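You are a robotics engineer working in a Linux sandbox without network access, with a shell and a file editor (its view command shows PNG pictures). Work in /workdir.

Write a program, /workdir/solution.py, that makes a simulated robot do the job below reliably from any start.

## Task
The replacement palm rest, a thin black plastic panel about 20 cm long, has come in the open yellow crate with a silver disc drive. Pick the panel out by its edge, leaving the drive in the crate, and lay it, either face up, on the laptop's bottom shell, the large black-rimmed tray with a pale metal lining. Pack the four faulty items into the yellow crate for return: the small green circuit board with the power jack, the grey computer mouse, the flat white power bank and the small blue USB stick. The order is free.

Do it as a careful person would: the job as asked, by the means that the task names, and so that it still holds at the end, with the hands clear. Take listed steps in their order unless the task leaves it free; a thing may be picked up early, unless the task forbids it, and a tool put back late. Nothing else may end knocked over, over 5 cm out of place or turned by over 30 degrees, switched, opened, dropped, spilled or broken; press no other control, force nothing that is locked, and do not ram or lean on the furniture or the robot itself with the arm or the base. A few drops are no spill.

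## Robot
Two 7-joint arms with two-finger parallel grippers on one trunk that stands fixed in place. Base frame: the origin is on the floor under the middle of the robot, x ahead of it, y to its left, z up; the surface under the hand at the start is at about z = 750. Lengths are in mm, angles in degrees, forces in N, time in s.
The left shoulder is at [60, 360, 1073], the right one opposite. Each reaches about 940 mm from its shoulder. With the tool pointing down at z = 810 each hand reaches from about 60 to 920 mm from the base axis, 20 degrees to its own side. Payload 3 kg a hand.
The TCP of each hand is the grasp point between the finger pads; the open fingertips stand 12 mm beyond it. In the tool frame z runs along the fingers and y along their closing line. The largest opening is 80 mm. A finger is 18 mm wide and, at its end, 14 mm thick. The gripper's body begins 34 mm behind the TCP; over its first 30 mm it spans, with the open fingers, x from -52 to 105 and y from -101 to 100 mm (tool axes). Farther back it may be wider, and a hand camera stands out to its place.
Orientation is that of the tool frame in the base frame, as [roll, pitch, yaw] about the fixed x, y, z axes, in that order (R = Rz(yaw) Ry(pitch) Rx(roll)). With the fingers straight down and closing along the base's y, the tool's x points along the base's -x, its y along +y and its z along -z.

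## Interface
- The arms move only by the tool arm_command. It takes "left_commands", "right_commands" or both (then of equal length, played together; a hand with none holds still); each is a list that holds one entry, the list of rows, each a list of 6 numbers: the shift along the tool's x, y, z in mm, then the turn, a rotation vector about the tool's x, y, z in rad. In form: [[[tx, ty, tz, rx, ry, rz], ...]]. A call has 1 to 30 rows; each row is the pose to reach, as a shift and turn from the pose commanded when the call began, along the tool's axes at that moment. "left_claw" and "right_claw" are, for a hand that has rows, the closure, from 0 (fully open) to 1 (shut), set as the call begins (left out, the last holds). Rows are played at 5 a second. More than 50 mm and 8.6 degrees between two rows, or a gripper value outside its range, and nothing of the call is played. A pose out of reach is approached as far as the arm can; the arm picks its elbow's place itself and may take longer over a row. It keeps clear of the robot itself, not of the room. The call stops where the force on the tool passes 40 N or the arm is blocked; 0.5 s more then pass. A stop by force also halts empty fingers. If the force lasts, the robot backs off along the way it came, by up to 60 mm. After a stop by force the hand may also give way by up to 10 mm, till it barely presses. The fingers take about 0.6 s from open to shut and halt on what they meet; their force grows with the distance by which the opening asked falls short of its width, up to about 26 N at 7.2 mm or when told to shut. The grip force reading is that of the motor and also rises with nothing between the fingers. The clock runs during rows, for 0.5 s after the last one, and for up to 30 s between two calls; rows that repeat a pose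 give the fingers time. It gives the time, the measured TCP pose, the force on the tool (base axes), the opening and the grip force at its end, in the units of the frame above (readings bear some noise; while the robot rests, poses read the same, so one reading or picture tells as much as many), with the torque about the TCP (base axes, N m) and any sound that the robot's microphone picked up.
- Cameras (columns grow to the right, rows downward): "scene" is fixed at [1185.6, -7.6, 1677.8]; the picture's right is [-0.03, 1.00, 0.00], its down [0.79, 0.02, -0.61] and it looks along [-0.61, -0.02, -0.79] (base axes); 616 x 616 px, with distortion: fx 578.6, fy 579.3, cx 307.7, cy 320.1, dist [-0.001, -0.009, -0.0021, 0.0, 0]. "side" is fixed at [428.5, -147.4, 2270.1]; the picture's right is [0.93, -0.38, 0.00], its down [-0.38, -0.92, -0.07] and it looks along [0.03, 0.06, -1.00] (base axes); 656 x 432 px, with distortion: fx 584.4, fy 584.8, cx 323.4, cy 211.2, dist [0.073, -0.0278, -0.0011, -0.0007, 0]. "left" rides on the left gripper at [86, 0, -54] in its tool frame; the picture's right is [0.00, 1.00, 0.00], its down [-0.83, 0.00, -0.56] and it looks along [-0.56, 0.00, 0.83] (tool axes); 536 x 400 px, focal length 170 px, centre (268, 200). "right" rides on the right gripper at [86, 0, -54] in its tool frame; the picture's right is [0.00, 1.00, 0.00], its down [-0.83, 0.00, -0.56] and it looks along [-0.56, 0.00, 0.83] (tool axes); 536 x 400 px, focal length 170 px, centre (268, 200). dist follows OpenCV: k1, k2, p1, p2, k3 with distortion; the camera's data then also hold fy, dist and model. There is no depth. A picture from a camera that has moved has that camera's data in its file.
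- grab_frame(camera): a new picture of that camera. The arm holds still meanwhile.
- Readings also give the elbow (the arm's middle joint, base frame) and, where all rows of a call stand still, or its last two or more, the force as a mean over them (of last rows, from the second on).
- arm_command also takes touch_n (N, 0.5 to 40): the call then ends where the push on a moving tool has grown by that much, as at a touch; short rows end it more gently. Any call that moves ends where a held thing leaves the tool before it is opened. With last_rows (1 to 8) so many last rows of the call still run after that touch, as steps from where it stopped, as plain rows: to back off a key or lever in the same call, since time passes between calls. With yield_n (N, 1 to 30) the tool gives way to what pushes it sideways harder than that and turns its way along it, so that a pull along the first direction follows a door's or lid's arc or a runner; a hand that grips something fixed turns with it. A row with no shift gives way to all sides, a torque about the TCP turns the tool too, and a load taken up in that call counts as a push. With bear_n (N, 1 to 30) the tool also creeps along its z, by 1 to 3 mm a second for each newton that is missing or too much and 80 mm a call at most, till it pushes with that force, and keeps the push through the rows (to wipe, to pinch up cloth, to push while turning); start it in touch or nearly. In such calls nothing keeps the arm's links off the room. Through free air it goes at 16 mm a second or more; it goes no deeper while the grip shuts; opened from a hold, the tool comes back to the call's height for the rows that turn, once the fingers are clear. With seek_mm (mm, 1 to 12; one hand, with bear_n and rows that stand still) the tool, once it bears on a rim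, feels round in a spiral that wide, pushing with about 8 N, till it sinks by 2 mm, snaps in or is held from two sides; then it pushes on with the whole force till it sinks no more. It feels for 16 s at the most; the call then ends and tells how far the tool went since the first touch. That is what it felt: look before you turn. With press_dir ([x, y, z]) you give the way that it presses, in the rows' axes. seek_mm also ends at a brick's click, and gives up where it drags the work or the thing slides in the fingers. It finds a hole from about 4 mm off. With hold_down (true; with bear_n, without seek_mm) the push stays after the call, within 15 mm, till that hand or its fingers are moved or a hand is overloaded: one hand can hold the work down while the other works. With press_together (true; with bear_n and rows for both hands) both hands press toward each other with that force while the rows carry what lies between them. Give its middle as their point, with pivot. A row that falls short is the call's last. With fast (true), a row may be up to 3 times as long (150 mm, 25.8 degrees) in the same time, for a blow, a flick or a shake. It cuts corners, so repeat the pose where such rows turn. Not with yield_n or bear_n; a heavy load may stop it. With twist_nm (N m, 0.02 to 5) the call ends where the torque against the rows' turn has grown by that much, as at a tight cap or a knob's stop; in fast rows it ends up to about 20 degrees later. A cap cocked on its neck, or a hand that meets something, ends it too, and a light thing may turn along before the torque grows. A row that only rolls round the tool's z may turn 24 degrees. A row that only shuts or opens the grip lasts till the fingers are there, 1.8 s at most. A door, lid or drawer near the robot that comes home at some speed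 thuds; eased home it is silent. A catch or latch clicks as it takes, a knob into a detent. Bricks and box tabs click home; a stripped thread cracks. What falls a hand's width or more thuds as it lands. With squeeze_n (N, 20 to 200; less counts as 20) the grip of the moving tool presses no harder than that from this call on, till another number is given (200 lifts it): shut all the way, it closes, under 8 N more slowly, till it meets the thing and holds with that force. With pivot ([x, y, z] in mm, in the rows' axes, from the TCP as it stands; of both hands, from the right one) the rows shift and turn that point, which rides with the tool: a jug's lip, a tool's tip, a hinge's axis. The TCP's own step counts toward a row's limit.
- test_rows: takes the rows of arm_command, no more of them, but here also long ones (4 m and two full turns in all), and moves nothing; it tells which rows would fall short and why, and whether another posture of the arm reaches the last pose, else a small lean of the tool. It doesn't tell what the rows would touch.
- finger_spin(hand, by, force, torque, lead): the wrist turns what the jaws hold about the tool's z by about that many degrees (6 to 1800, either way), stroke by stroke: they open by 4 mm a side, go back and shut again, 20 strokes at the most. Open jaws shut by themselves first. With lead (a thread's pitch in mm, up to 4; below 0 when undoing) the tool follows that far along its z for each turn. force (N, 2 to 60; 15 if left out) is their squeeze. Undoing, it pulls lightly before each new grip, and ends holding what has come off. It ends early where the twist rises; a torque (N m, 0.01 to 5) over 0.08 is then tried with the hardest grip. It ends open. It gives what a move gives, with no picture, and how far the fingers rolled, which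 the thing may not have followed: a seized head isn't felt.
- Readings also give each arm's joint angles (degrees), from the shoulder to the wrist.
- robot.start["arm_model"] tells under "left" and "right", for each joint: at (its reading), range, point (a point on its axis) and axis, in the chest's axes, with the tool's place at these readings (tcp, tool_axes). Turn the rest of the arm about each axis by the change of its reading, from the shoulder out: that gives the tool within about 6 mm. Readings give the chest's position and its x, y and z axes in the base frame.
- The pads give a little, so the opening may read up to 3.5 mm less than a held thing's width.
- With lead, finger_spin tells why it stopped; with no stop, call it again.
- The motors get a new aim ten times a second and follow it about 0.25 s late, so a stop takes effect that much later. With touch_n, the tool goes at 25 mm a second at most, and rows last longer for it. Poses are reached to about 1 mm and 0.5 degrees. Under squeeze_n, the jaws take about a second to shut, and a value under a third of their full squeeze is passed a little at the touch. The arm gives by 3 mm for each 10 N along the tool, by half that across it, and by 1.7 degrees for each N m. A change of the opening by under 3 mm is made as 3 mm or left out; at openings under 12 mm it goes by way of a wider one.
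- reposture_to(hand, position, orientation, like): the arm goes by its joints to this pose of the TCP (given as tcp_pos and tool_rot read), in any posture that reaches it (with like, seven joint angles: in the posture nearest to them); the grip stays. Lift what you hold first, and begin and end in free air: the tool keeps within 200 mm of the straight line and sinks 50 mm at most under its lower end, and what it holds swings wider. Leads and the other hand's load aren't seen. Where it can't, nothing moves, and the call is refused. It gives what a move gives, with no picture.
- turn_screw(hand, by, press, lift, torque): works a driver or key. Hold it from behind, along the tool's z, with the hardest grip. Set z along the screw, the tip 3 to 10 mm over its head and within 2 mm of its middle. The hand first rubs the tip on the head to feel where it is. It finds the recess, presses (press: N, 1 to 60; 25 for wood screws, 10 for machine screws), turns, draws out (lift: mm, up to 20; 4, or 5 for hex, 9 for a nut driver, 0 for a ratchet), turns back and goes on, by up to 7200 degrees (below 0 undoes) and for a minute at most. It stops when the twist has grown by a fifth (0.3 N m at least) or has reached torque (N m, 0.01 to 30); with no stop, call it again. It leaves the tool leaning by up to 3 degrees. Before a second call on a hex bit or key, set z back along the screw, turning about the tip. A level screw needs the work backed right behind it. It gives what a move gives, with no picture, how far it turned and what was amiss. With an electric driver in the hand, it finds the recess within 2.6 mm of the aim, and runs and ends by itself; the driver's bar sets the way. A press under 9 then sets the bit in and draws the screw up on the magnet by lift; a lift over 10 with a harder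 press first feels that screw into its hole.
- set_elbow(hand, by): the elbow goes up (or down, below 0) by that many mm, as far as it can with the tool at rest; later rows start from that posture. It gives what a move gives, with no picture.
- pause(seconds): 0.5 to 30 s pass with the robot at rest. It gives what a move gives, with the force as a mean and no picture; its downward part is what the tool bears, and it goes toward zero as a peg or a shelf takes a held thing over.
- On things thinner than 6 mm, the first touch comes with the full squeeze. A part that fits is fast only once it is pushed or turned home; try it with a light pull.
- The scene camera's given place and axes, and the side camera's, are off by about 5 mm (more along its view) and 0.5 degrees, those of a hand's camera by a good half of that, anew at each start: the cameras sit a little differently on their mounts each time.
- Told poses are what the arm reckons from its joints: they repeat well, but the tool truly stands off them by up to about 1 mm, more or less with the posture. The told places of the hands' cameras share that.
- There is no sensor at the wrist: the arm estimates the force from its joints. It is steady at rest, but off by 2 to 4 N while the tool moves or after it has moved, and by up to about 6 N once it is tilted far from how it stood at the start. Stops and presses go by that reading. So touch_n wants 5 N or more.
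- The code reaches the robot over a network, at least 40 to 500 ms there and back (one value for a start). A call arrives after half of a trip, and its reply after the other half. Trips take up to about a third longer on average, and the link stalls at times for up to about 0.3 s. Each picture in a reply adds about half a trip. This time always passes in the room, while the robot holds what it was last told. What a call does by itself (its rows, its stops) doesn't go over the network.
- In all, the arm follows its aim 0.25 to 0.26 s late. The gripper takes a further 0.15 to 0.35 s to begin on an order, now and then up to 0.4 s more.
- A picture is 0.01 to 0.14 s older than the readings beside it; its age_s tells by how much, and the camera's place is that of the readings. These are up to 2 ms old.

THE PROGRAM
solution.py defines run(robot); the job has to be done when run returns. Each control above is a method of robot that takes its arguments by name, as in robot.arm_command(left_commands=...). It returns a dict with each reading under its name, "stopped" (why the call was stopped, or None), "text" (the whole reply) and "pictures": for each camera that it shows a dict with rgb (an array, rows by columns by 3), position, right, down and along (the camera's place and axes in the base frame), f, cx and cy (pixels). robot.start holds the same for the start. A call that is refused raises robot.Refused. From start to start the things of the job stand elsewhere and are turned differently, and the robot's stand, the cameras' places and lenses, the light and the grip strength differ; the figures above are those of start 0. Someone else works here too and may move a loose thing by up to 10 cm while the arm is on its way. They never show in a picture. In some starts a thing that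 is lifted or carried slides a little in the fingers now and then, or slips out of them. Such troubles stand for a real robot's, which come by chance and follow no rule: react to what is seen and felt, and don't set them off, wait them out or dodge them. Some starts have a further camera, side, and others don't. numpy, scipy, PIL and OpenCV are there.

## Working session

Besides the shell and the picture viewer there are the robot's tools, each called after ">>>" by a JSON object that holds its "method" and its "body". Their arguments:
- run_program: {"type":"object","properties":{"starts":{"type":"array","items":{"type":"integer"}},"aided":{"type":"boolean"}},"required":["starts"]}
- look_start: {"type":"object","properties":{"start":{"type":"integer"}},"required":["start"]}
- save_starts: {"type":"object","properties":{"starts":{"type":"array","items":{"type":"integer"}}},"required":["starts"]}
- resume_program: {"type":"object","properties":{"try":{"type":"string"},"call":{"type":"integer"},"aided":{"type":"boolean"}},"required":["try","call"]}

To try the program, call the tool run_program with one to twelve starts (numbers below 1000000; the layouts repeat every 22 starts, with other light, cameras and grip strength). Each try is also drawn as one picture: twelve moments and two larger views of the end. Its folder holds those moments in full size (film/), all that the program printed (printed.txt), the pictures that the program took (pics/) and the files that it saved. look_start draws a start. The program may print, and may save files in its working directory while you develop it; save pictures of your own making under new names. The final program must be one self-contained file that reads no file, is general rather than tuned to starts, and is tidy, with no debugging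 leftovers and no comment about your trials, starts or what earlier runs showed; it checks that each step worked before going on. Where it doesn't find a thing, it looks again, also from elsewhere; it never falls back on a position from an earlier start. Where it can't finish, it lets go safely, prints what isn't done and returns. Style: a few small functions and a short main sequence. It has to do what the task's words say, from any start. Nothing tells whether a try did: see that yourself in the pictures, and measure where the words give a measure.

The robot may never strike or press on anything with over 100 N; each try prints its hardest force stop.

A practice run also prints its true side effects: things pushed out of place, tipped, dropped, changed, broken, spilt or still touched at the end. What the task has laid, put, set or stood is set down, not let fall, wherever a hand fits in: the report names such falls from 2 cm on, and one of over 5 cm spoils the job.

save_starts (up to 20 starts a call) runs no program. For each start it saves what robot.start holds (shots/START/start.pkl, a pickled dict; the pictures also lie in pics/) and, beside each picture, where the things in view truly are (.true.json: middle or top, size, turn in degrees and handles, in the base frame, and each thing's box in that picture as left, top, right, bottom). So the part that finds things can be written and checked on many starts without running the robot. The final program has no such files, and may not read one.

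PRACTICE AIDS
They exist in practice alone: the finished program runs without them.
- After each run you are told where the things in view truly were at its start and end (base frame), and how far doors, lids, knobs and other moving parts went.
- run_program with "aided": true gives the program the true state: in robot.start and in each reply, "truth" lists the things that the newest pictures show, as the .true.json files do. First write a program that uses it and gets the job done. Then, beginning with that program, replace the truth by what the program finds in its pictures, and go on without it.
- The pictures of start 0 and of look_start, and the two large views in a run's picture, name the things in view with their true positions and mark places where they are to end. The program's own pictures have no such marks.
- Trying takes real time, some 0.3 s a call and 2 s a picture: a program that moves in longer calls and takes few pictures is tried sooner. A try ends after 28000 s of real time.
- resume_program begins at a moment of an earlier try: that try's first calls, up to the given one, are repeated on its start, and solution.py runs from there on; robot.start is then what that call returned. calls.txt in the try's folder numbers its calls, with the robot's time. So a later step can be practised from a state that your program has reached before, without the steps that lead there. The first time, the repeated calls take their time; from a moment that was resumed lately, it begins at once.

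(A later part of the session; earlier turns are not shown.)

```bash
cd /workdir && ls -la . src dev && cat mk && cat src/a_geom.py src/b_view.py
```

```text
.:
total 52
drwxr-xr-x  9 agent agent 4096 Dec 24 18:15 .
drwxr-xr-x 22 root  root  4096 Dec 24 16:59 ..
drwxr-xr-x  2 agent agent 4096 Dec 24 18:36 dev
-rwxr-xr-x  1 agent agent   48 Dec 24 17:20 mk
drwxr-xr-x  2 agent agent 4096 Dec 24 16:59 pics
drwxr-xr-x 40 agent agent 4096 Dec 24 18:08 runs
drwxr-xr-x 42 agent agent 4096 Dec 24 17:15 shots
-rw-r--r--  1 agent agent 5619 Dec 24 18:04 solution.py
drwxr-xr-x  2 agent agent 4096 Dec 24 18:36 src
drwxr-xr-x  3 agent agent 4096 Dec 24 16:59 start0
drwxr-xr-x  2 agent agent 4096 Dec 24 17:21 v

dev:
total 96
drwxr-xr-x 2 agent agent 4096 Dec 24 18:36 .
drwxr-xr-x 9 agent agent 4096 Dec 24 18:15 ..
-rw-r--r-- 1 agent agent 1845 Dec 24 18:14 ds.py
-rw-r--r-- 1 agent agent 1035 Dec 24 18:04 e1.py
-rw-r--r-- 1 agent agent  821 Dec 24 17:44 e2.py
-rw-r--r-- 1 agent agent  972 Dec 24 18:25 env.py
-rw-r--r-- 1 agent agent 7250 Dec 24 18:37 fits.pkl
-rw-r--r-- 1 agent agent 4584 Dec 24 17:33 lib0.py
-rw-r--r-- 1 agent agent  646 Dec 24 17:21 mont.py
-rw-r--r-- 1 agent agent 3785 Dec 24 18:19 mounts.pkl
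-rw-r--r-- 1 agent agent  589 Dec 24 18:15 t1.py
-rw-r--r-- 1 agent agent 1195 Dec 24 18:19 t2.py
-rw-r--r-- 1 agent agent 1655 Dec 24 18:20 t3.py
-rw-r--r-- 1 agent agent  528 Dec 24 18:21 t4.py
-rw-r--r-- 1 agent agent  650 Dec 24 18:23 t5.py
-rw-r--r-- 1 agent agent  811 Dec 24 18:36 t6.py
-rw-r--r-- 1 agent agent 2840 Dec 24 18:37 t6.txt
-rw-r--r-- 1 agent agent  648 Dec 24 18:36 t7.py
-rw-r--r-- 1 agent agent 1291 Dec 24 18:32 t8.py
-rw-r--r-- 1 agent agent 1239 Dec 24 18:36 t9.py
-rw-r--r-- 1 agent agent  529 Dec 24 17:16 tab.py
-rw-r--r-- 1 agent agent 1392 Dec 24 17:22 vis.py

src:
total 36
drwxr-xr-x 2 agent agent  4096 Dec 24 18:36 .
drwxr-xr-x 9 agent agent  4096 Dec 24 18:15 ..
-rw-r--r-- 1 agent agent  1554 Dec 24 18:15 a_geom.py
-rw-r--r-- 1 agent agent  3569 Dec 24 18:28 b_view.py
-rw-r--r-- 1 agent agent 11303 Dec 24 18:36 c_find.py
-rw-r--r-- 1 agent agent  4255 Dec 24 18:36 d_flat.py
#!/bin/bash
cd /workdir; cat "$@" > solution.py
"""Lay the palm rest on the laptop shell and pack the four faulty items into the crate.

Lengths are in mm and angles in degrees, in the robot's base frame unless stated otherwise.
"""
import itertools
from dataclasses import dataclass

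import cv2
import numpy as np
from scipy import ndimage, optimize
from scipy.spatial.transform import Rotation

HANDS = ('left', 'right')
X, Y, Z = np.eye(3)
TABLE = 750.0


# ---------------------------------------------------------------- geometry

def unit(v):
    return v / np.linalg.norm(v, axis=-1, keepdims=True)


def heading(yaw):
    return np.array([np.cos(np.radians(yaw)), np.sin(np.radians(yaw)), 0.0])


def turn(axis, angle):
    return Rotation.from_rotvec(np.radians(angle) * np.asarray(axis, float)).as_matrix()


def pose(position=(0, 0, 0), axes=np.eye(3)):
    T = np.eye(4)
    T[:3, :3], T[:3, 3] = axes, position
    return T


def spin(axis, angle):
    return pose(axes=turn(axis, angle))


def inverse(T):
    return pose(-T[:3, 3] @ T[:3, :3], T[:3, :3].T)


def apply(T, points):
    return np.asarray(points, float) @ T[:3, :3].T + T[:3, 3]


def nudge(step):
    """The pose of a shift and a rotation vector, six numbers in mm and degrees."""
    return pose(step[:3], turn(step[3:], 1))


def offset(A, B):
    """The shift and rotation vector that lead from A to B, in A's axes."""
    D = inverse(A) @ B
    return np.r_[D[:3, 3], Rotation.from_matrix(D[:3, :3]).as_rotvec(degrees=True)]


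def grid(*axes):
    return np.stack(np.meshgrid(*axes, indexing='ij'), -1).astype(float)


# ---------------------------------------------------------------- pictures

def edge_of(profile):
    """Where a row of brightness values falls most steeply, to a fraction of a pixel."""
    fall = -np.diff(ndimage.gaussian_filter1d(profile, 0.7))
    i = np.argmax(fall[1:-1]) + 1
    return i + 0.5 + 0.5 * (fall[i - 1] - fall[i + 1]) / min(fall[i - 1] - 2 * fall[i] + fall[i + 1], -1e-6)


def camera_mount(pictures):
    """How a hand's camera sits off its told place, from where it shows the open fingers' black pads."""
    grey = np.max([picture['rgb'] for picture in pictures], 0).mean(2)
    inner, top = [], []
    for half in (grey[:, 267::-1], grey[:, 268:]):
        column = 45 + int(edge_of(half[255:266, 45:85].mean(0)))
        top.append(228 + edge_of(half[228:266, column + 8:column + 18].mean(1)))
        inner.append(45.5 + edge_of(half[round(top[-1]) + 11:round(top[-1]) + 17, 45:85].mean(0)))
    forward = 106 * (1 - 64.2 / np.mean(inner))
    mount = np.array([(inner[0] - inner[1]) * (106 - forward) / 340,
                      28.5 - (np.mean(top) - 199.5) * (97 - forward) / 170, forward, 0, 0, (top[0] - top[1]) / 3])
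    return mount if np.all(abs(mount) < [10, 10, 18, 1, 1, 1.2]) else np.zeros(6)


class View:
    """A picture from a hand camera, with its place and its colours relative to the white bench mat."""

    def __init__(self, picture, mount):
        self.focal, self.centre = picture['f'], np.array([picture['cx'], picture['cy']]) - 0.5
        axes = np.column_stack([picture[k] for k in ('right', 'down', 'along')])
        self.pose = pose(picture['position'], axes) @ nudge(mount)
        self.eye = self.pose[:3, 3]
        rgb = np.asarray(picture['rgb'], np.float32)
        self.clear = np.ones(rgb.shape[:2], np.float32)
        self.clear[314:] = self.clear[238:, 140:212] = self.clear[238:, 324:396] = 0
        self.clear[270:, 70:212] = self.clear[270:, 324:466] = 0
        flat = (grid(*map(np.arange, rgb.shape[:2]))[..., ::-1] - self.centre) / self.focal
        self.rays = np.dstack([flat, np.ones(rgb.shape[:2])]) @ self.pose[:3, :3].T
        self.ground = self.eye + self.rays * (TABLE - self.eye[2]) / np.minimum(self.rays[..., 2:], -1e-3)
        on_bench = (abs(self.ground[..., 0] - 650) < 450) & (abs(self.ground[..., 1]) < 600) & (self.clear > 0)
        pale = rgb[on_bench & (rgb.min(2) > 0.7 * rgb.max(2))]
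        low, high = np.percentile(pale.sum(1), [60, 92])
        self.rgb = rgb / pale[(pale.sum(1) >= low) & (pale.sum(1) <= high)].mean(0)
        self.hue, self.sat, self.light = cv2.split(cv2.cvtColor(cv2.GaussianBlur(self.rgb, None, 0.6), cv2.COLOR_RGB2HSV))
        self.yellow = (abs(self.hue - 45) < 9) & (self.sat > 0.4) & (self.light > 0.15)
        self.dark = (self.light < 0.42) & (self.sat * self.light < 0.08)
        self.grey = (self.light < 0.85) & (self.sat < 0.2) | self.dark
        rimmed = ndimage.binary_fill_holes(cv2.morphologyEx(self.dark.astype(np.uint8), cv2.MORPH_CLOSE, np.ones((13, 13))))
        self.framed = rimmed & (self.sat < 0.2) | self.dark

    def project(self, points):
        local = (points - self.eye) @ self.pose[:3, :3]
        return self.centre + self.focal * local[..., :2] / np.maximum(local[..., 2:], 1e-3)

    def sample(self, image, points):
        pixels = np.clip(self.project(points), -9, 9999).astype(np.float32)
        rows = pixels.reshape(len(pixels), -1, 2)
        values = cv2.remap(np.asarray(image, np.float32), rows, None, cv2.INTER_LINEAR)
        return values.reshape(pixels.shape[:-1] + image.shape[2:])
```

```bash
cd /workdir && cat src/c_find.py src/d_flat.py
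```

```text
# ---------------------------------------------------------------- finding the crate and the panel

# Crate axes: x across, y toward the back wall, origin under its middle on the bench.
CRATE_X, CRATE_Y, CRATE_RIM, CRATE_FRONT, CRATE_FLOOR = 75.0, 117.5, 125.0, 66.0, 4.0
CRATE_CORNERS = np.vstack([grid([-71.5, 71.5], [-115, 115], [0]).reshape(-1, 3),
                           grid([-73.5, 73.5], [-116.3, 116.3], [CRATE_RIM]).reshape(-1, 3)])
# Panel axes: origin in the middle of the plain face; the other face has lips along -x and +y.
PANEL_X, PANEL_Y, PANEL_THICK, PANEL_LIP = 88.5, 101.3, 9.0, 13.0
PANEL_OUTLINE = np.array([[PANEL_X, -PANEL_Y], [PANEL_X, PANEL_Y], [-46, PANEL_Y], [-PANEL_X, 70], [-PANEL_X, -PANEL_Y]])
PANEL_CORNERS = np.vstack([np.c_[PANEL_OUTLINE, [0] * 5], np.c_[PANEL_OUTLINE, [PANEL_THICK] + [PANEL_LIP] * 4]])
PANEL_LIP_EDGES = np.array([[[85, 94.5, 12], [-45, 94.5, 12]], [[-77.5, 30, 12], [-77.5, -100, 12]]])


def border(start, end, outward, count, width=0):
    """Points along an edge, each with the way out of the body and the width of a strip of other colour inside it."""
    return np.c_[np.linspace(start, end, count), np.tile([*unit(np.array(outward, float)), width], (count, 1))]


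def crate_depth(crate, view):
    """For each pixel, the depth at which its ray first meets a wall of the crate."""
    start, rays = apply(inverse(crate), view.eye), view.rays @ crate[:3, :3]
    depth = np.full(rays.shape[:2], 1e4)
    for axis, place, top in ((0, -CRATE_X, CRATE_RIM), (0, CRATE_X, CRATE_RIM), (1, CRATE_Y, CRATE_RIM), (1, -CRATE_Y, CRATE_FRONT)):
        far = (place - start[axis]) / (rays[..., axis] + 1e-9)
        hit = start + far[..., None] * rays
        meets = (far > 0) & (abs(hit[..., 1 - axis]) < (CRATE_Y, CRATE_X)[axis]) & (abs(hit[..., 2] - top / 2) < top / 2)
        depth = np.where(meets, np.minimum(far, depth), depth)
    return depth


def border_scores(views, layers, borders, places, turns, reach):
    """For many poses, how well a body's colour lies just inside its borders and the background just outside."""
    axes = turns.as_matrix().transpose(0, 2, 1)
    inner, outer = (places[:, None] + (borders[:, :3] + borders[:, 3:6] * step) @ axes for step in (-reach - borders[:, 6:], reach))
    scores = 0
    for view, layer in zip(views, layers):
        body, _, gap, depth = view.sample(layer, inner).transpose(2, 0, 1)
        seen = (inner - view.eye) @ view.pose[:3, 2] < depth
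        scores = scores + (seen * (body * view.sample(layer[..., 1], outer) - gap)).mean(1) / len(views)
    lowest = (places[:, 2:] + axes[..., 2] @ borders[:, :3].T).min(1)
    return scores - 0.01 * np.maximum(TABLE - 2 - lowest, 0)


def likely_poses(views, layers, borders, places, turns, spread, tribes=6, start=1.0):
    """Breed the best of many guessed poses, in several tribes; gives each tribe's best, the very best first."""
    random, layers = np.random.default_rng(0), [np.float32(layer) for layer in layers]
    for scale in np.geomspace(start, 0.12, int(12 * start)):
        scores = border_scores(views, layers, borders, places, turns, 2 + 22 * scale).reshape(tribes, -1)
        best = np.argsort(-scores)[:, :int(5 + 20 * scale)] + np.arange(tribes)[:, None] * scores.shape[1]
        found = [pose(places[i], turns[i].as_matrix()) for i in best[np.argsort(-scores.max(1)), 0]]
        parents = best[:, np.arange(250) % best.shape[1]].ravel()
        steps = random.normal(size=(tribes, 250, 6)) * spread * scale
        steps[:, :best.shape[1]] = 0
        steps = steps.reshape(-1, 6)
        places, turns = places[parents] + steps[:, :3], Rotation.from_rotvec(steps[:, 3:], degrees=True) * turns[parents]
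    likely_poses.info = scores.max(1)
    return found


def silhouette(view, corners):
    """The edges that bound a convex body in a view, as pairs of corners."""
    hull = cv2.convexHull(view.project(corners).astype(np.float32), returnPoints=False)[:, 0]
    return np.c_[hull, np.roll(hull, -1)]


def edge_steps(view, image, ends, reach):
    """Along straight edges: points, their normals in the picture, and how far off and how strongly the image changes."""
    share = (np.arange(14)[:, None] + 0.5) / 14
    points = (ends[:, :1] * (1 - share) + ends[:, 1:] * share).reshape(-1, 3)
    side = np.repeat(view.project(ends[:, 1]) - view.project(ends[:, 0]), 14, 0)
    normals = unit(side @ [[0, -1], [1, 0]] + 1e-9)
    steps = np.arange(-reach - 1, reach + 1.1, 0.25)
    probes = (view.project(points)[:, None] + steps[:, None] * normals[:, None]).astype(np.float32)
    values = cv2.remap(image, probes, None, cv2.INTER_LINEAR)
    change = np.linalg.norm(values[:, 8:, 1:] - values[:, :-8, 1:], axis=2)
    peak = np.maximum(change - 0.7 * change.max(1, keepdims=True), 0) + 1e-9
    strength = np.clip(change.max(1) / 0.2 - 0.3, 0, 1) * (values[..., 0].min(1) > 0.9)
    return points, normals, peak @ steps[4:-4] / peak.sum(1), strength * np.minimum(np.linalg.norm(side, axis=1) / 70, 1)


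def fit_edges(views, images, depths, edges, T, free):
    """Move a body until its edges lie on those in the images; gives the pose and how much edge then fits per view."""
    moves = np.eye(6)[free]
    for reach in (4, 3, 2, 2, 1.5, 1.5):
        slopes, gaps, weights, nudged = [], [], [], [T @ nudge(move) @ inverse(T) for move in moves]
        for view, image, depth in zip(views, images, depths):
            points, normals, gap, strength = edge_steps(view, image, apply(T, edges(view, T)), reach)
            shifts = view.project(np.array([apply(N, points) for N in nudged])) - view.project(points)
            slopes.append((shifts * normals).sum(2).T)
            gaps.append(gap)
            weights.append(strength * ((points - view.eye) @ view.pose[:3, 2] < view.sample(depth, points)))
        slope, gap, weight = map(np.concatenate, (slopes, gaps, weights))
        weight = weight / (1 + (gap / reach) ** 2) ** 2
        T = T @ nudge(np.linalg.solve(slope.T * weight @ slope + 0.05 * np.eye(len(free)), slope.T * weight @ gap) @ moves)
    return T, weight.sum() / len(views)


def crate_edges(view, T):
    ends = CRATE_CORNERS[silhouette(view, apply(T, CRATE_CORNERS))]
    in_front = np.all(ends[..., 1] < 0, 1)
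    ends[in_front & np.all(ends[..., 2] > 0, 1)] *= [0.8, 1, CRATE_FRONT / CRATE_RIM]
    return ends[~in_front | np.any(ends[..., 2] > 0, 1)]


def panel_edges(view, T):
    ends = PANEL_CORNERS[silhouette(view, apply(T, PANEL_CORNERS))]
    facing = unit(apply(inverse(T), view.eye))[2] > 0.4
    return np.vstack([ends, PANEL_LIP_EDGES]) if facing else ends


def find_crate(views):
    """The crate's pose, or None: the open box whose outline parts yellow from the background in all views."""
    borders = [border([-50, 116, 125], [50, 116, 125], Y + Z, 6), border([-50, 115, 0], [50, 115, 0], Y - Z, 4),
               border([-50, -115, 66], [50, -115, 66], Z - Y, 6)]
    for s in (-1, 1):
        borders += [border([73 * s, -95, 125], [73 * s, 95, 125], s * X + Z, 9), border([72 * s, -95, 0], [72 * s, 95, 0], s * X - Z, 5),
                    border([72 * s, 115, 25], [72 * s, 115, 100], s * X + Y, 3), border([72 * s, -115, 20], [72 * s, -115, 55], s * X - Y, 2)]
    layers = [np.dstack([view.yellow, ~(view.yellow | view.dark), 0.3 * ~(view.yellow | view.framed), 1e4 * view.clear]) * view.clear[..., None] for view in views]
    random = np.random.default_rng(0)
    places = random.uniform([200, -400, TABLE], [750, 400, TABLE], (9000, 3))
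    turns = Rotation.from_euler('z', random.uniform(0, 360, 9000), degrees=True)
    guesses = likely_poses(views, layers, np.vstack(borders), places, turns, [14, 14, 0, 0, 0, 10])
    images = [np.dstack([view.clear, 1.5 * np.clip((view.rgb[..., 1] - view.rgb[..., 2]) / view.light.clip(0.1), 0, 0.6)]) for view in views]
    depths = [1e4 * cv2.erode(np.float32(~view.framed), np.ones((5, 5))) for view in views]
    fits = [fit_edges(views, images, depths, crate_edges, guess @ spin(Z, half), [0, 1, 5]) for guess in guesses[:3] for half in (0, 180)]
    find_crate.info = likely_poses.info.max(), fits[0][1], fits[1][1], np.argmax([f[1] for f in fits])
    find_crate.rough = guesses[0]
    return max(fits, key=lambda fit: fit[1])[0]


def resting_poses(crate, count):
    """Random poses of the panel: lying on the crate's rim, or standing on an edge and leaning on a wall."""
    random = np.random.default_rng(0)
    flat = random.random(count) < 0.15
    tilt, quarter = np.where(flat, 0, random.uniform(35, 90, count)), random.integers(4, size=count)
    yaw = np.where(flat, random.uniform(0, 360, count), 90 * random.integers(4, size=count) + random.normal(0, 12, count))
    turns = Rotation.from_euler('ZXZ', np.c_[yaw, tilt, 90 * quarter], degrees=True)
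    turns = turns * Rotation.from_euler('x', 180 * random.integers(2, size=count), degrees=True)
    height = np.where(flat, CRATE_RIM + 2, np.where(quarter % 2, PANEL_X, PANEL_Y) * np.sin(np.radians(tilt)) + 4)
    places = np.c_[random.uniform(-140, 140, count), random.uniform(-160, 160, count), height]
    return apply(crate, places), Rotation.from_matrix(crate[:3, :3]) * turns


def find_panel(views, crate):
    """The panel's pose, or None: the thin plate whose outline parts black from the background in all views."""
    borders = np.vstack([border([88, -82, 5], [88, 82, 5], X, 9), border([-70, -101, 5], [70, -101, 5], -Y, 8),
                         border([-40, 101, 5], [70, 101, 5], Y, 7, 7), border([-88, -82, 5], [-88, 60, 5], -X, 8, 10),
                         border([-75, 80, 5], [-58, 92, 5], Y - X, 2, 8)])
    depths = [np.float32(crate_depth(crate, view)) for view in views]
    layers = [np.dstack([0.4 * view.framed + 0.6 * view.dark, ~view.framed, 0.5 * ~(view.framed | view.grey), depth]) * view.clear[..., None]
              for view, depth in zip(views, depths)]
    guesses = likely_poses(views, layers, borders, *resting_poses(crate, 18000), [8, 8, 6, 5, 5, 7])
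    images = [np.dstack([view.clear, np.sqrt(view.rgb)]) for view in views]

    def merit(fit):
        lowest = apply(fit[0], PANEL_CORNERS)[:, 2].min() - TABLE
        return fit[1] - 0.7 * np.clip(min(abs(lowest - 2), abs(lowest - CRATE_RIM)) - 5, 0, 15)

    fits = [fit_edges(views, images, depths, panel_edges, guess, range(6)) for guess in guesses]
    for _ in range(2):
        best = max(fits, key=merit)[0]
        twins = np.array([best @ pose(5 * Z) @ spin(Z, yaw) @ spin(X, flip) @ pose(-5 * Z) for yaw in (0, 90, 180, 270) for flip in (0, 180)])
        bred = likely_poses(views, layers, borders, twins[:, :3, 3], Rotation.from_matrix(twins[:, :3, :3]), [6, 6, 6, 3, 3, 3], 8, 0.5)
        fits += [fit_edges(views, images, depths, panel_edges, guess, range(6)) for guess in [*twins, *bred]]
    find_panel.info = likely_poses.info.max(), np.array(sorted(f[1] for f in fits))[::-1][:3], np.argmax([f[1] for f in fits])
    find_panel.rough = guesses[0]
    panel = max(fits, key=merit)[0]
    middle = apply(panel, 4.5 * Z)
    if abs(panel[2, 2]) > 0.996 and abs(middle[2] - TABLE - CRATE_RIM - 4.5) < 7:
        level = Rotation.align_vectors([np.sign(panel[2, 2]) * Z], [panel[:3, 2]])[0].as_matrix() @ panel[:3, :3]
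        panel = pose([*middle[:2], TABLE + CRATE_RIM + 4.5], level) @ pose(-4.5 * Z)
    return panel


# ---------------------------------------------------------------- finding flat things

@dataclass(frozen=True)
class Shape:
    """A thing as seen from above: a rounded rectangle (x along its length) at some level, and its colour."""
    name: str
    length: float
    width: float
    height: float
    radius: float
    level: float
    colour: object


STICK = Shape('USB stick', 46, 18, 9, 3, 8, lambda v: (abs(v.hue - 222) < 20) & (v.sat > 0.18))
BOARD = Shape('circuit board', 60, 40, 15, 2, 11, lambda v: (abs(v.hue - 145) < 35) & (v.sat > 0.18))
BANK = Shape('power bank', 140, 68, 16, 9, 12, lambda v: (v.sat < 0.07) * np.clip(v.light * 4 - 2.2, 0, 1))
MOUSE = Shape('mouse', 110, 60, 38, 28, 16, lambda v: (abs(v.hue - 205) < 40) & (abs(v.sat - 0.08) < 0.06) & (abs(v.light - 0.6) < 0.3))
SHELL = Shape('shell', 335, 235, 19, 4, 33, lambda v: (v.sat < 0.25) & (v.light < 0.9) & (v.dark | (abs(v.hue - 65) < 30) & (v.sat > 0.05)))
DRIVE = Shape('drive', 128, 126, 13, 1, 13, lambda v: ~v.dark & ~v.yellow)
ITEMS = (STICK, BOARD, BANK, MOUSE)


def plane_maps(views, shape, cells):
    """On a plane's cells: edge directions (as doubled angles, so that their sign drops out) and the shape's colour."""
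    sums, weight, size = 0, 1e-3, np.linalg.norm(cells[1, 0] - cells[0, 0])
    for view in views:
        rgb = cv2.GaussianBlur(view.sample(np.sqrt(view.rgb), cells), None, max(1.5 / size, 0.6))
        down, across = np.gradient(rgb, size, axis=(0, 1))
        doubled = np.dstack([(down ** 2 - across ** 2).sum(2), 2 * (down * across).sum(2)])
        power = (down ** 2 + across ** 2).sum(2)
        clear = cv2.erode(view.sample(view.clear, cells), np.ones((5, 5)))
        rays = cells - view.eye
        trust = clear * (abs(unit(rays) @ unit(np.cross(cells[1, 0] - cells[0, 0], cells[0, 1] - cells[0, 0]))) * 400 / np.linalg.norm(rays, axis=2)) ** 3
        faint = 0.002 if shape is BANK else 0.012
        sums = sums + trust[..., None] * np.dstack([doubled / (power + faint ** 2)[..., None], view.sample(shape.colour(view), cells)])
        weight = weight + trust
    return np.float32(sums / weight[..., None])


def templates(shape, angle, size):
    """The shape, turned by angle, on cells of the given size: its outline's doubled normals, and its area."""
    half = int(np.hypot(shape.length, shape.width) / 2 / size) + 3
    local = size * grid(*[np.arange(-half, half + 1)] * 2) @ turn(Z, angle)[:2, :2]
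    beyond = abs(local) - [shape.length / 2 - shape.radius, shape.width / 2 - shape.radius]
    distance = np.linalg.norm(beyond.clip(0), axis=2) + beyond.max(2).clip(None, 0) - shape.radius
    down, across = np.gradient(distance, size)
    line, area = np.exp(-0.5 * (distance / max(0.6 * size, 1.2)) ** 2), distance < -2
    return np.float32(np.dstack([down ** 2 - across ** 2, 2 * down * across]) * (line / line.sum())[..., None]), np.float32(area / area.sum())


def match_shape(views, shape, plane, span, size, angles, allowed=None):
    """The best place for the shape within span of a plane's origin; gives its pose on the plane and a score up to 1."""
    margin = int(np.hypot(shape.length, shape.width) / 2 / size) + 3
    axes = [size * np.arange(-int(half / size) - margin, int(half / size) + margin + 1) for half in span]
    cells = grid(*axes, [0])[:, :, 0]
    maps = plane_maps(views, shape, apply(plane, cells + shape.level * Z))
    cells, best = cells[margin:-margin, margin:-margin], (None, -1)
    mask = 1 if allowed is None else allowed(apply(plane, cells))
    for angle in angles:
        line, area = templates(shape, angle, size)
        edge = cv2.matchTemplate(np.ascontiguousarray(maps[..., :2]), line, cv2.TM_CCORR)
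        score = mask * edge.clip(0) * cv2.matchTemplate(np.ascontiguousarray(maps[..., 2]), area, cv2.TM_CCORR).clip(0, 0.8) / 0.8
        if score.max() > best[1]:
            best = plane @ pose(cells[np.unravel_index(score.argmax(), score.shape)], turn(Z, angle)), score.max()
    return best


def find_shape(views, shape, plane, span, allowed=None, angles=range(0, 180, 5)):
    rough, _ = match_shape(views, shape, plane, span, 2.0 if shape.length < 100 else 3.0, angles, allowed)
    return match_shape(views, shape, rough, (8, 8), 1.0, np.arange(-5, 5.1, 1))
```

```bash
cd /workdir && cat dev/lib0.py dev/env.py dev/ds.py dev/t6.py
```

```text
import numpy as np, pickle
from scipy.spatial.transform import Rotation as Rot
def unit(v):
    v=np.asarray(v,float); return v/np.linalg.norm(v)
def frame(z,x):
    z=unit(z); x=np.asarray(x,float); x=unit(x-z*(x@z)); return np.column_stack([x,np.cross(z,x),z])
def frame_y(z,y):
    z=unit(z); y=np.asarray(y,float); y=unit(y-z*(y@z)); return np.column_stack([np.cross(y,z),y,z])
def rot(axis,deg): return Rot.from_rotvec(unit(axis)*np.radians(deg)).as_matrix()
def down(yaw=0): return rot([0,0,1],yaw)@np.diag([-1.,1,-1])
def hdir(a): return np.array([np.cos(np.radians(a)),np.sin(np.radians(a)),0])
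Z=np.array([0,0,1.])
class Bot:
    def __init__(s,robot): s.r=robot; s.last=robot.start; s.n=0
    def pose(s,h): return np.array(s.last[h+'_tcp_pos']), Rot.from_euler('xyz',s.last[h+'_tool_rot'],degrees=True).as_matrix()
    def say(s,h,tag=''):
        r=s.last
        print(tag,h,r['time'],r[h+'_tcp_pos'],r[h+'_tool_rot'],'F',r[h+'_contact_force'],'T',r[h+'_wrist_torque'],'w',r[h+'_gripper_width'],r[h+'_finger_force'],r['stopped'],list(r.get('pictures',{})))
    def path(s,h,poses,step=40,turn=7,claw=None,hold=0,**kw):
        p,R=s.pose(h); W=[]
        for q,Q in poses:
            q=np.asarray(q,float); Q=R if Q is None else Q
            rv=Rot.from_matrix(R.T@Q).as_rotvec()
            n=max(1,int(np.ceil(max(np.linalg.norm(q-p)/step,np.degrees(np.linalg.norm(rv))/turn))))
            W+=[(p+(q-p)*k/n,R@Rot.from_rotvec(rv*k/n).as_matrix()) for k in range(1,n+1)]
            p,R=q,Q
        W+=[W[-1]]*hold
        while W:
            p0,R0=s.pose(h); part,W=W[:30],W[30:]
            rows=[[*map(float,R0.T@(q-p0)),*map(float,Rot.from_matrix(R0.T@Q).as_rotvec())] for q,Q in part]
            a={h+'_commands':[rows],**kw}
            if claw is not None: a[h+'_claw']=claw
            s.last=s.r.arm_command(**a)
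            if s.last['stopped']: break
        s.say(h); return s.last
    def move(s,h,p,R=None,**kw): return s.path(h,[(p,R)],**kw)
    def grip(s,h,c,n=5,**kw):
        s.last=s.r.arm_command(**{h+'_commands':[[[0]*6]*n],h+'_claw':c},**kw); s.say(h,'grip'); return s.last
    def repost(s,h,p,R,like=None):
        a=dict(hand=h,position=[float(v) for v in p],orientation=[float(v) for v in Rot.from_matrix(R).as_euler('xyz',degrees=True)])
        if like is not None: a['like']=[float(v) for v in like]
        s.last=s.r.reposture_to(**a); s.say(h,'repost'); print('   ',s.last[h+'_joint angles']); return s.last
    def shot(s,c):
        r=s.r.grab_frame(camera=c); s.seen=r; return r['pictures'][c]
    def truth(s,r=None): return {t['name']:t for t in (r or s.r.start)['truth']}
    def look(s,h,target,d,elev,az,**kw):
        """camera d from target, looking along azimuth az, elev degrees below the horizon"""
        al=hdir(az)*np.cos(np.radians(elev))-Z*np.sin(np.radians(elev))
        R=down(az)@rot([0,1,0],-(elev-56)*-1)
        c=np.asarray(target,float)-al*d
        return s.move(h,c-R@[86,0,-54],R,**kw)
def axis_rot(a,t):
    K=np.array([[0,-a[2],a[1]],[a[2],0,-a[0]],[-a[1],a[0],0]]); return np.eye(3)+np.sin(t)*K+(1-np.cos(t))*K@K
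class Kin:
    def __init__(s,start,h):
        m=start['arm_model'][h]; C=np.array(start['chest axes']).T; o=np.array(start['chest position'])
        s.at=np.radians(m['at']); s.lo,s.hi=np.radians(m['range']).T
        s.pt=np.array(m['point'])@C.T+o; s.ax=np.array([unit(C@a) for a in m['axis']])
        s.p=C@m['tcp']+o; s.R=C@np.array(m['tool_axes']).T
    def fk(s,q):
        R=np.eye(3); t=np.zeros(3); P=[];A=[]
        for p,a,d in zip(s.pt,s.ax,q-s.at):
            P.append(R@p+t); A.append(R@a); Q=axis_rot(a,d); t=t+R@(p-Q@p); R=R@Q
        return R@s.p+t,R@s.R,np.array(P),np.array(A)
    def ik(s,p,R,q,n=60):
        q=q.copy(); mid=(s.lo+s.hi)/2; half=(s.hi-s.lo)/2
        for i in range(n):
            t,Q,P,A=s.fk(q); e=np.r_[(p-t)/300,Rot.from_matrix(R@Q.T).as_rotvec()]
            J=np.vstack([np.cross(A,t-P).T/300,A.T]); Ji=J.T@np.linalg.inv(J@J.T+1e-3*np.eye(6))
            d=Ji@e
            if i<n-8: d+=(np.eye(7)-Ji@J)@(-0.3*((q-mid)/half)**5)
            q=np.clip(q+d*min(1,0.4/max(abs(d).max(),1e-9)),s.lo,s.hi)
        return q,np.linalg.norm(e)<0.005,np.degrees(np.minimum(q-s.lo,s.hi-q).min())
    def sols(s,p,R,k=12):
        rs=np.random.RandomState(0); out=[]
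        for i in range(k):
            q=s.at.copy()
            if i: q+=rs.uniform(-1,1,7)*[.8,.5,.8,.3,2,1,2.5]
            q,ok,m=s.ik(p,R,np.clip(q,s.lo,s.hi))
            if ok and all(abs(q-o[0]).max()>.3 for o in out): out.append((q,m,s.fk(q)[2][4][2]))
        return out
import sys,time,pickle,glob
from ds import data,T,sheet,boxsegs
import os
for f in sorted(glob.glob('/workdir/src/*.py')): exec(compile(open(f).read(),f,'exec'))
np.set_printoptions(precision=2,suppress=True,linewidth=200)
def views(D):
    m={h:camera_mount([v for v in D['views'] if v['hand']==h][:4]) for h in HANDS}
    V=[]
    for v in D['views']:
        w=View(v,m[v['hand']]); w.tag=v['tag']; w.hand=v['hand']; w.raw=v['rgb']; V.append(w)
    return V
def draw(v,items,c,r=100,s=3):
    u=v.project(np.asarray(c,float)).round(); M=np.array([[s,0,-(u[0]-r)*s],[0,s,-(u[1]-r)*s]],float)
    im=cv2.warpAffine(np.clip(v.rgb*210,0,255).astype(np.uint8),M,(2*r*s,2*r*s),flags=cv2.INTER_CUBIC)
    for pts,col in items:
        p=(v.project(pts)-u+r)*s; h=cv2.convexHull(p.astype(np.float32))
        cv2.polylines(im,[(h*16).astype(np.int32)],True,col,1,cv2.LINE_AA,4)
    return im
def shellT(t): return pose([*t['laptop bottom shell']['centre'][:2],785],turn(Z,90))
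import pickle,glob,numpy as np,cv2
def data(s):
    f=glob.glob(f'/workdir/runs/01[56]_start{s}/data.pkl')[0]
    return pickle.load(open(f,'rb'))
def sheet(ims,out,cols,sc=1,labels=None):
    o=[]
    for i,im in enumerate(ims):
        im=np.ascontiguousarray(im)
        if im.ndim==2: im=cv2.cvtColor(np.clip(im,0,255).astype(np.uint8),cv2.COLOR_GRAY2RGB)
        im=np.clip(im,0,255).astype(np.uint8)
        if sc!=1: im=cv2.resize(im,None,fx=sc,fy=sc,interpolation=cv2.INTER_CUBIC if sc>1 else cv2.INTER_AREA)
        im=im.copy()
        if labels: cv2.putText(im,str(labels[i]),(4,14),0,0.5,(255,0,0),1)
        o.append(im)
    H=max(i.shape[0] for i in o);W=max(i.shape[1] for i in o)
    o=[cv2.copyMakeBorder(i,0,H-i.shape[0],0,W-i.shape[1],0) for i in o]
    while len(o)%cols: o.append(o[0]*0)
    cv2.imwrite('/workdir/v/'+out+'.png',np.vstack([np.hstack(o[i:i+cols]) for i in range(0,len(o),cols)])[:,:,::-1])
from vis import proj
from lib0 import *
def T(D): 
    t={x['name']:x for x in D['start']['truth']}
    for v in D['views']:
        for k,x in v['truth'].items(): t.setdefault(k,x)
    return t
def crop(v,c,r=90,s=4):
    u=proj(v,c).round().astype(int); M=np.array([[s,0,-(u[0]-r)*s+(s-1)/2],[0,s,-(u[1]-r)*s+(s-1)/2]],float)
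    im=cv2.warpAffine(v['rgb'],M,(2*r*s,2*r*s),flags=cv2.INTER_CUBIC)
    w=dict(v); w.update(f=v['f']*s,cx=(v['cx']-u[0]+r)*s,cy=(v['cy']-u[1]+r)*s,rgb=im); return w
def wire(w,segs,col=(0,255,255)):
    for a,b in segs:
        p=proj(w,np.array([a,b]))-0.5
        if np.isfinite(p).all(): cv2.line(w['rgb'],tuple((p[0]*16).astype(int).tolist()),tuple((p[1]*16).astype(int).tolist()),col,1,cv2.LINE_AA,4)
def boxsegs(lo,hi):
    import itertools
    P=list(itertools.product(*zip(lo,hi))); return np.array([(a,b) for a in P for b in P if a<b and sum(x!=y for x,y in zip(a,b))==1],float)
from env import *
R={}
for s in (map(int,sys.argv[1:]) if sys.argv[1:] else range(44,66)):
    D=data(s); t=T(D); V=[v for v in views(D) if v.tag in('c1','c2','c3')]
    t0=time.time(); C=find_crate(V); t1=time.time(); P=find_panel(V,C); t2=time.time()
    c=t['parts bin']; e=C[:2,3]-c['centre'][:2]; ey=(np.degrees(np.arctan2(C[1,0],C[0,0]))-c['yaw']+180)%360-180
    p=t['palm rest']; pe=apply(P,[0,0,6.5])-p['centre']; z=apply(P,PANEL_CORNERS)[:,2]
    print(s%22,np.r_[e,ey].round(1),np.array(find_crate.info),'|',pe.round(1),'tilt %.1f/%d'%(np.degrees(np.arccos(P[2,2])),p['tilt']),'yaw %.1f'%np.degrees(np.arctan2(P[1,0],P[0,0])),(np.r_[z.min(),z.max()]-p['foot_top_z']).round(1),'%.2f'%find_panel.info[0],*find_panel.info[1:],'%.1f %.1f'%(t1-t0,t2-t1))
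    R[s]=C,P
pickle.dump(R,open('fits.pkl','wb'))
```

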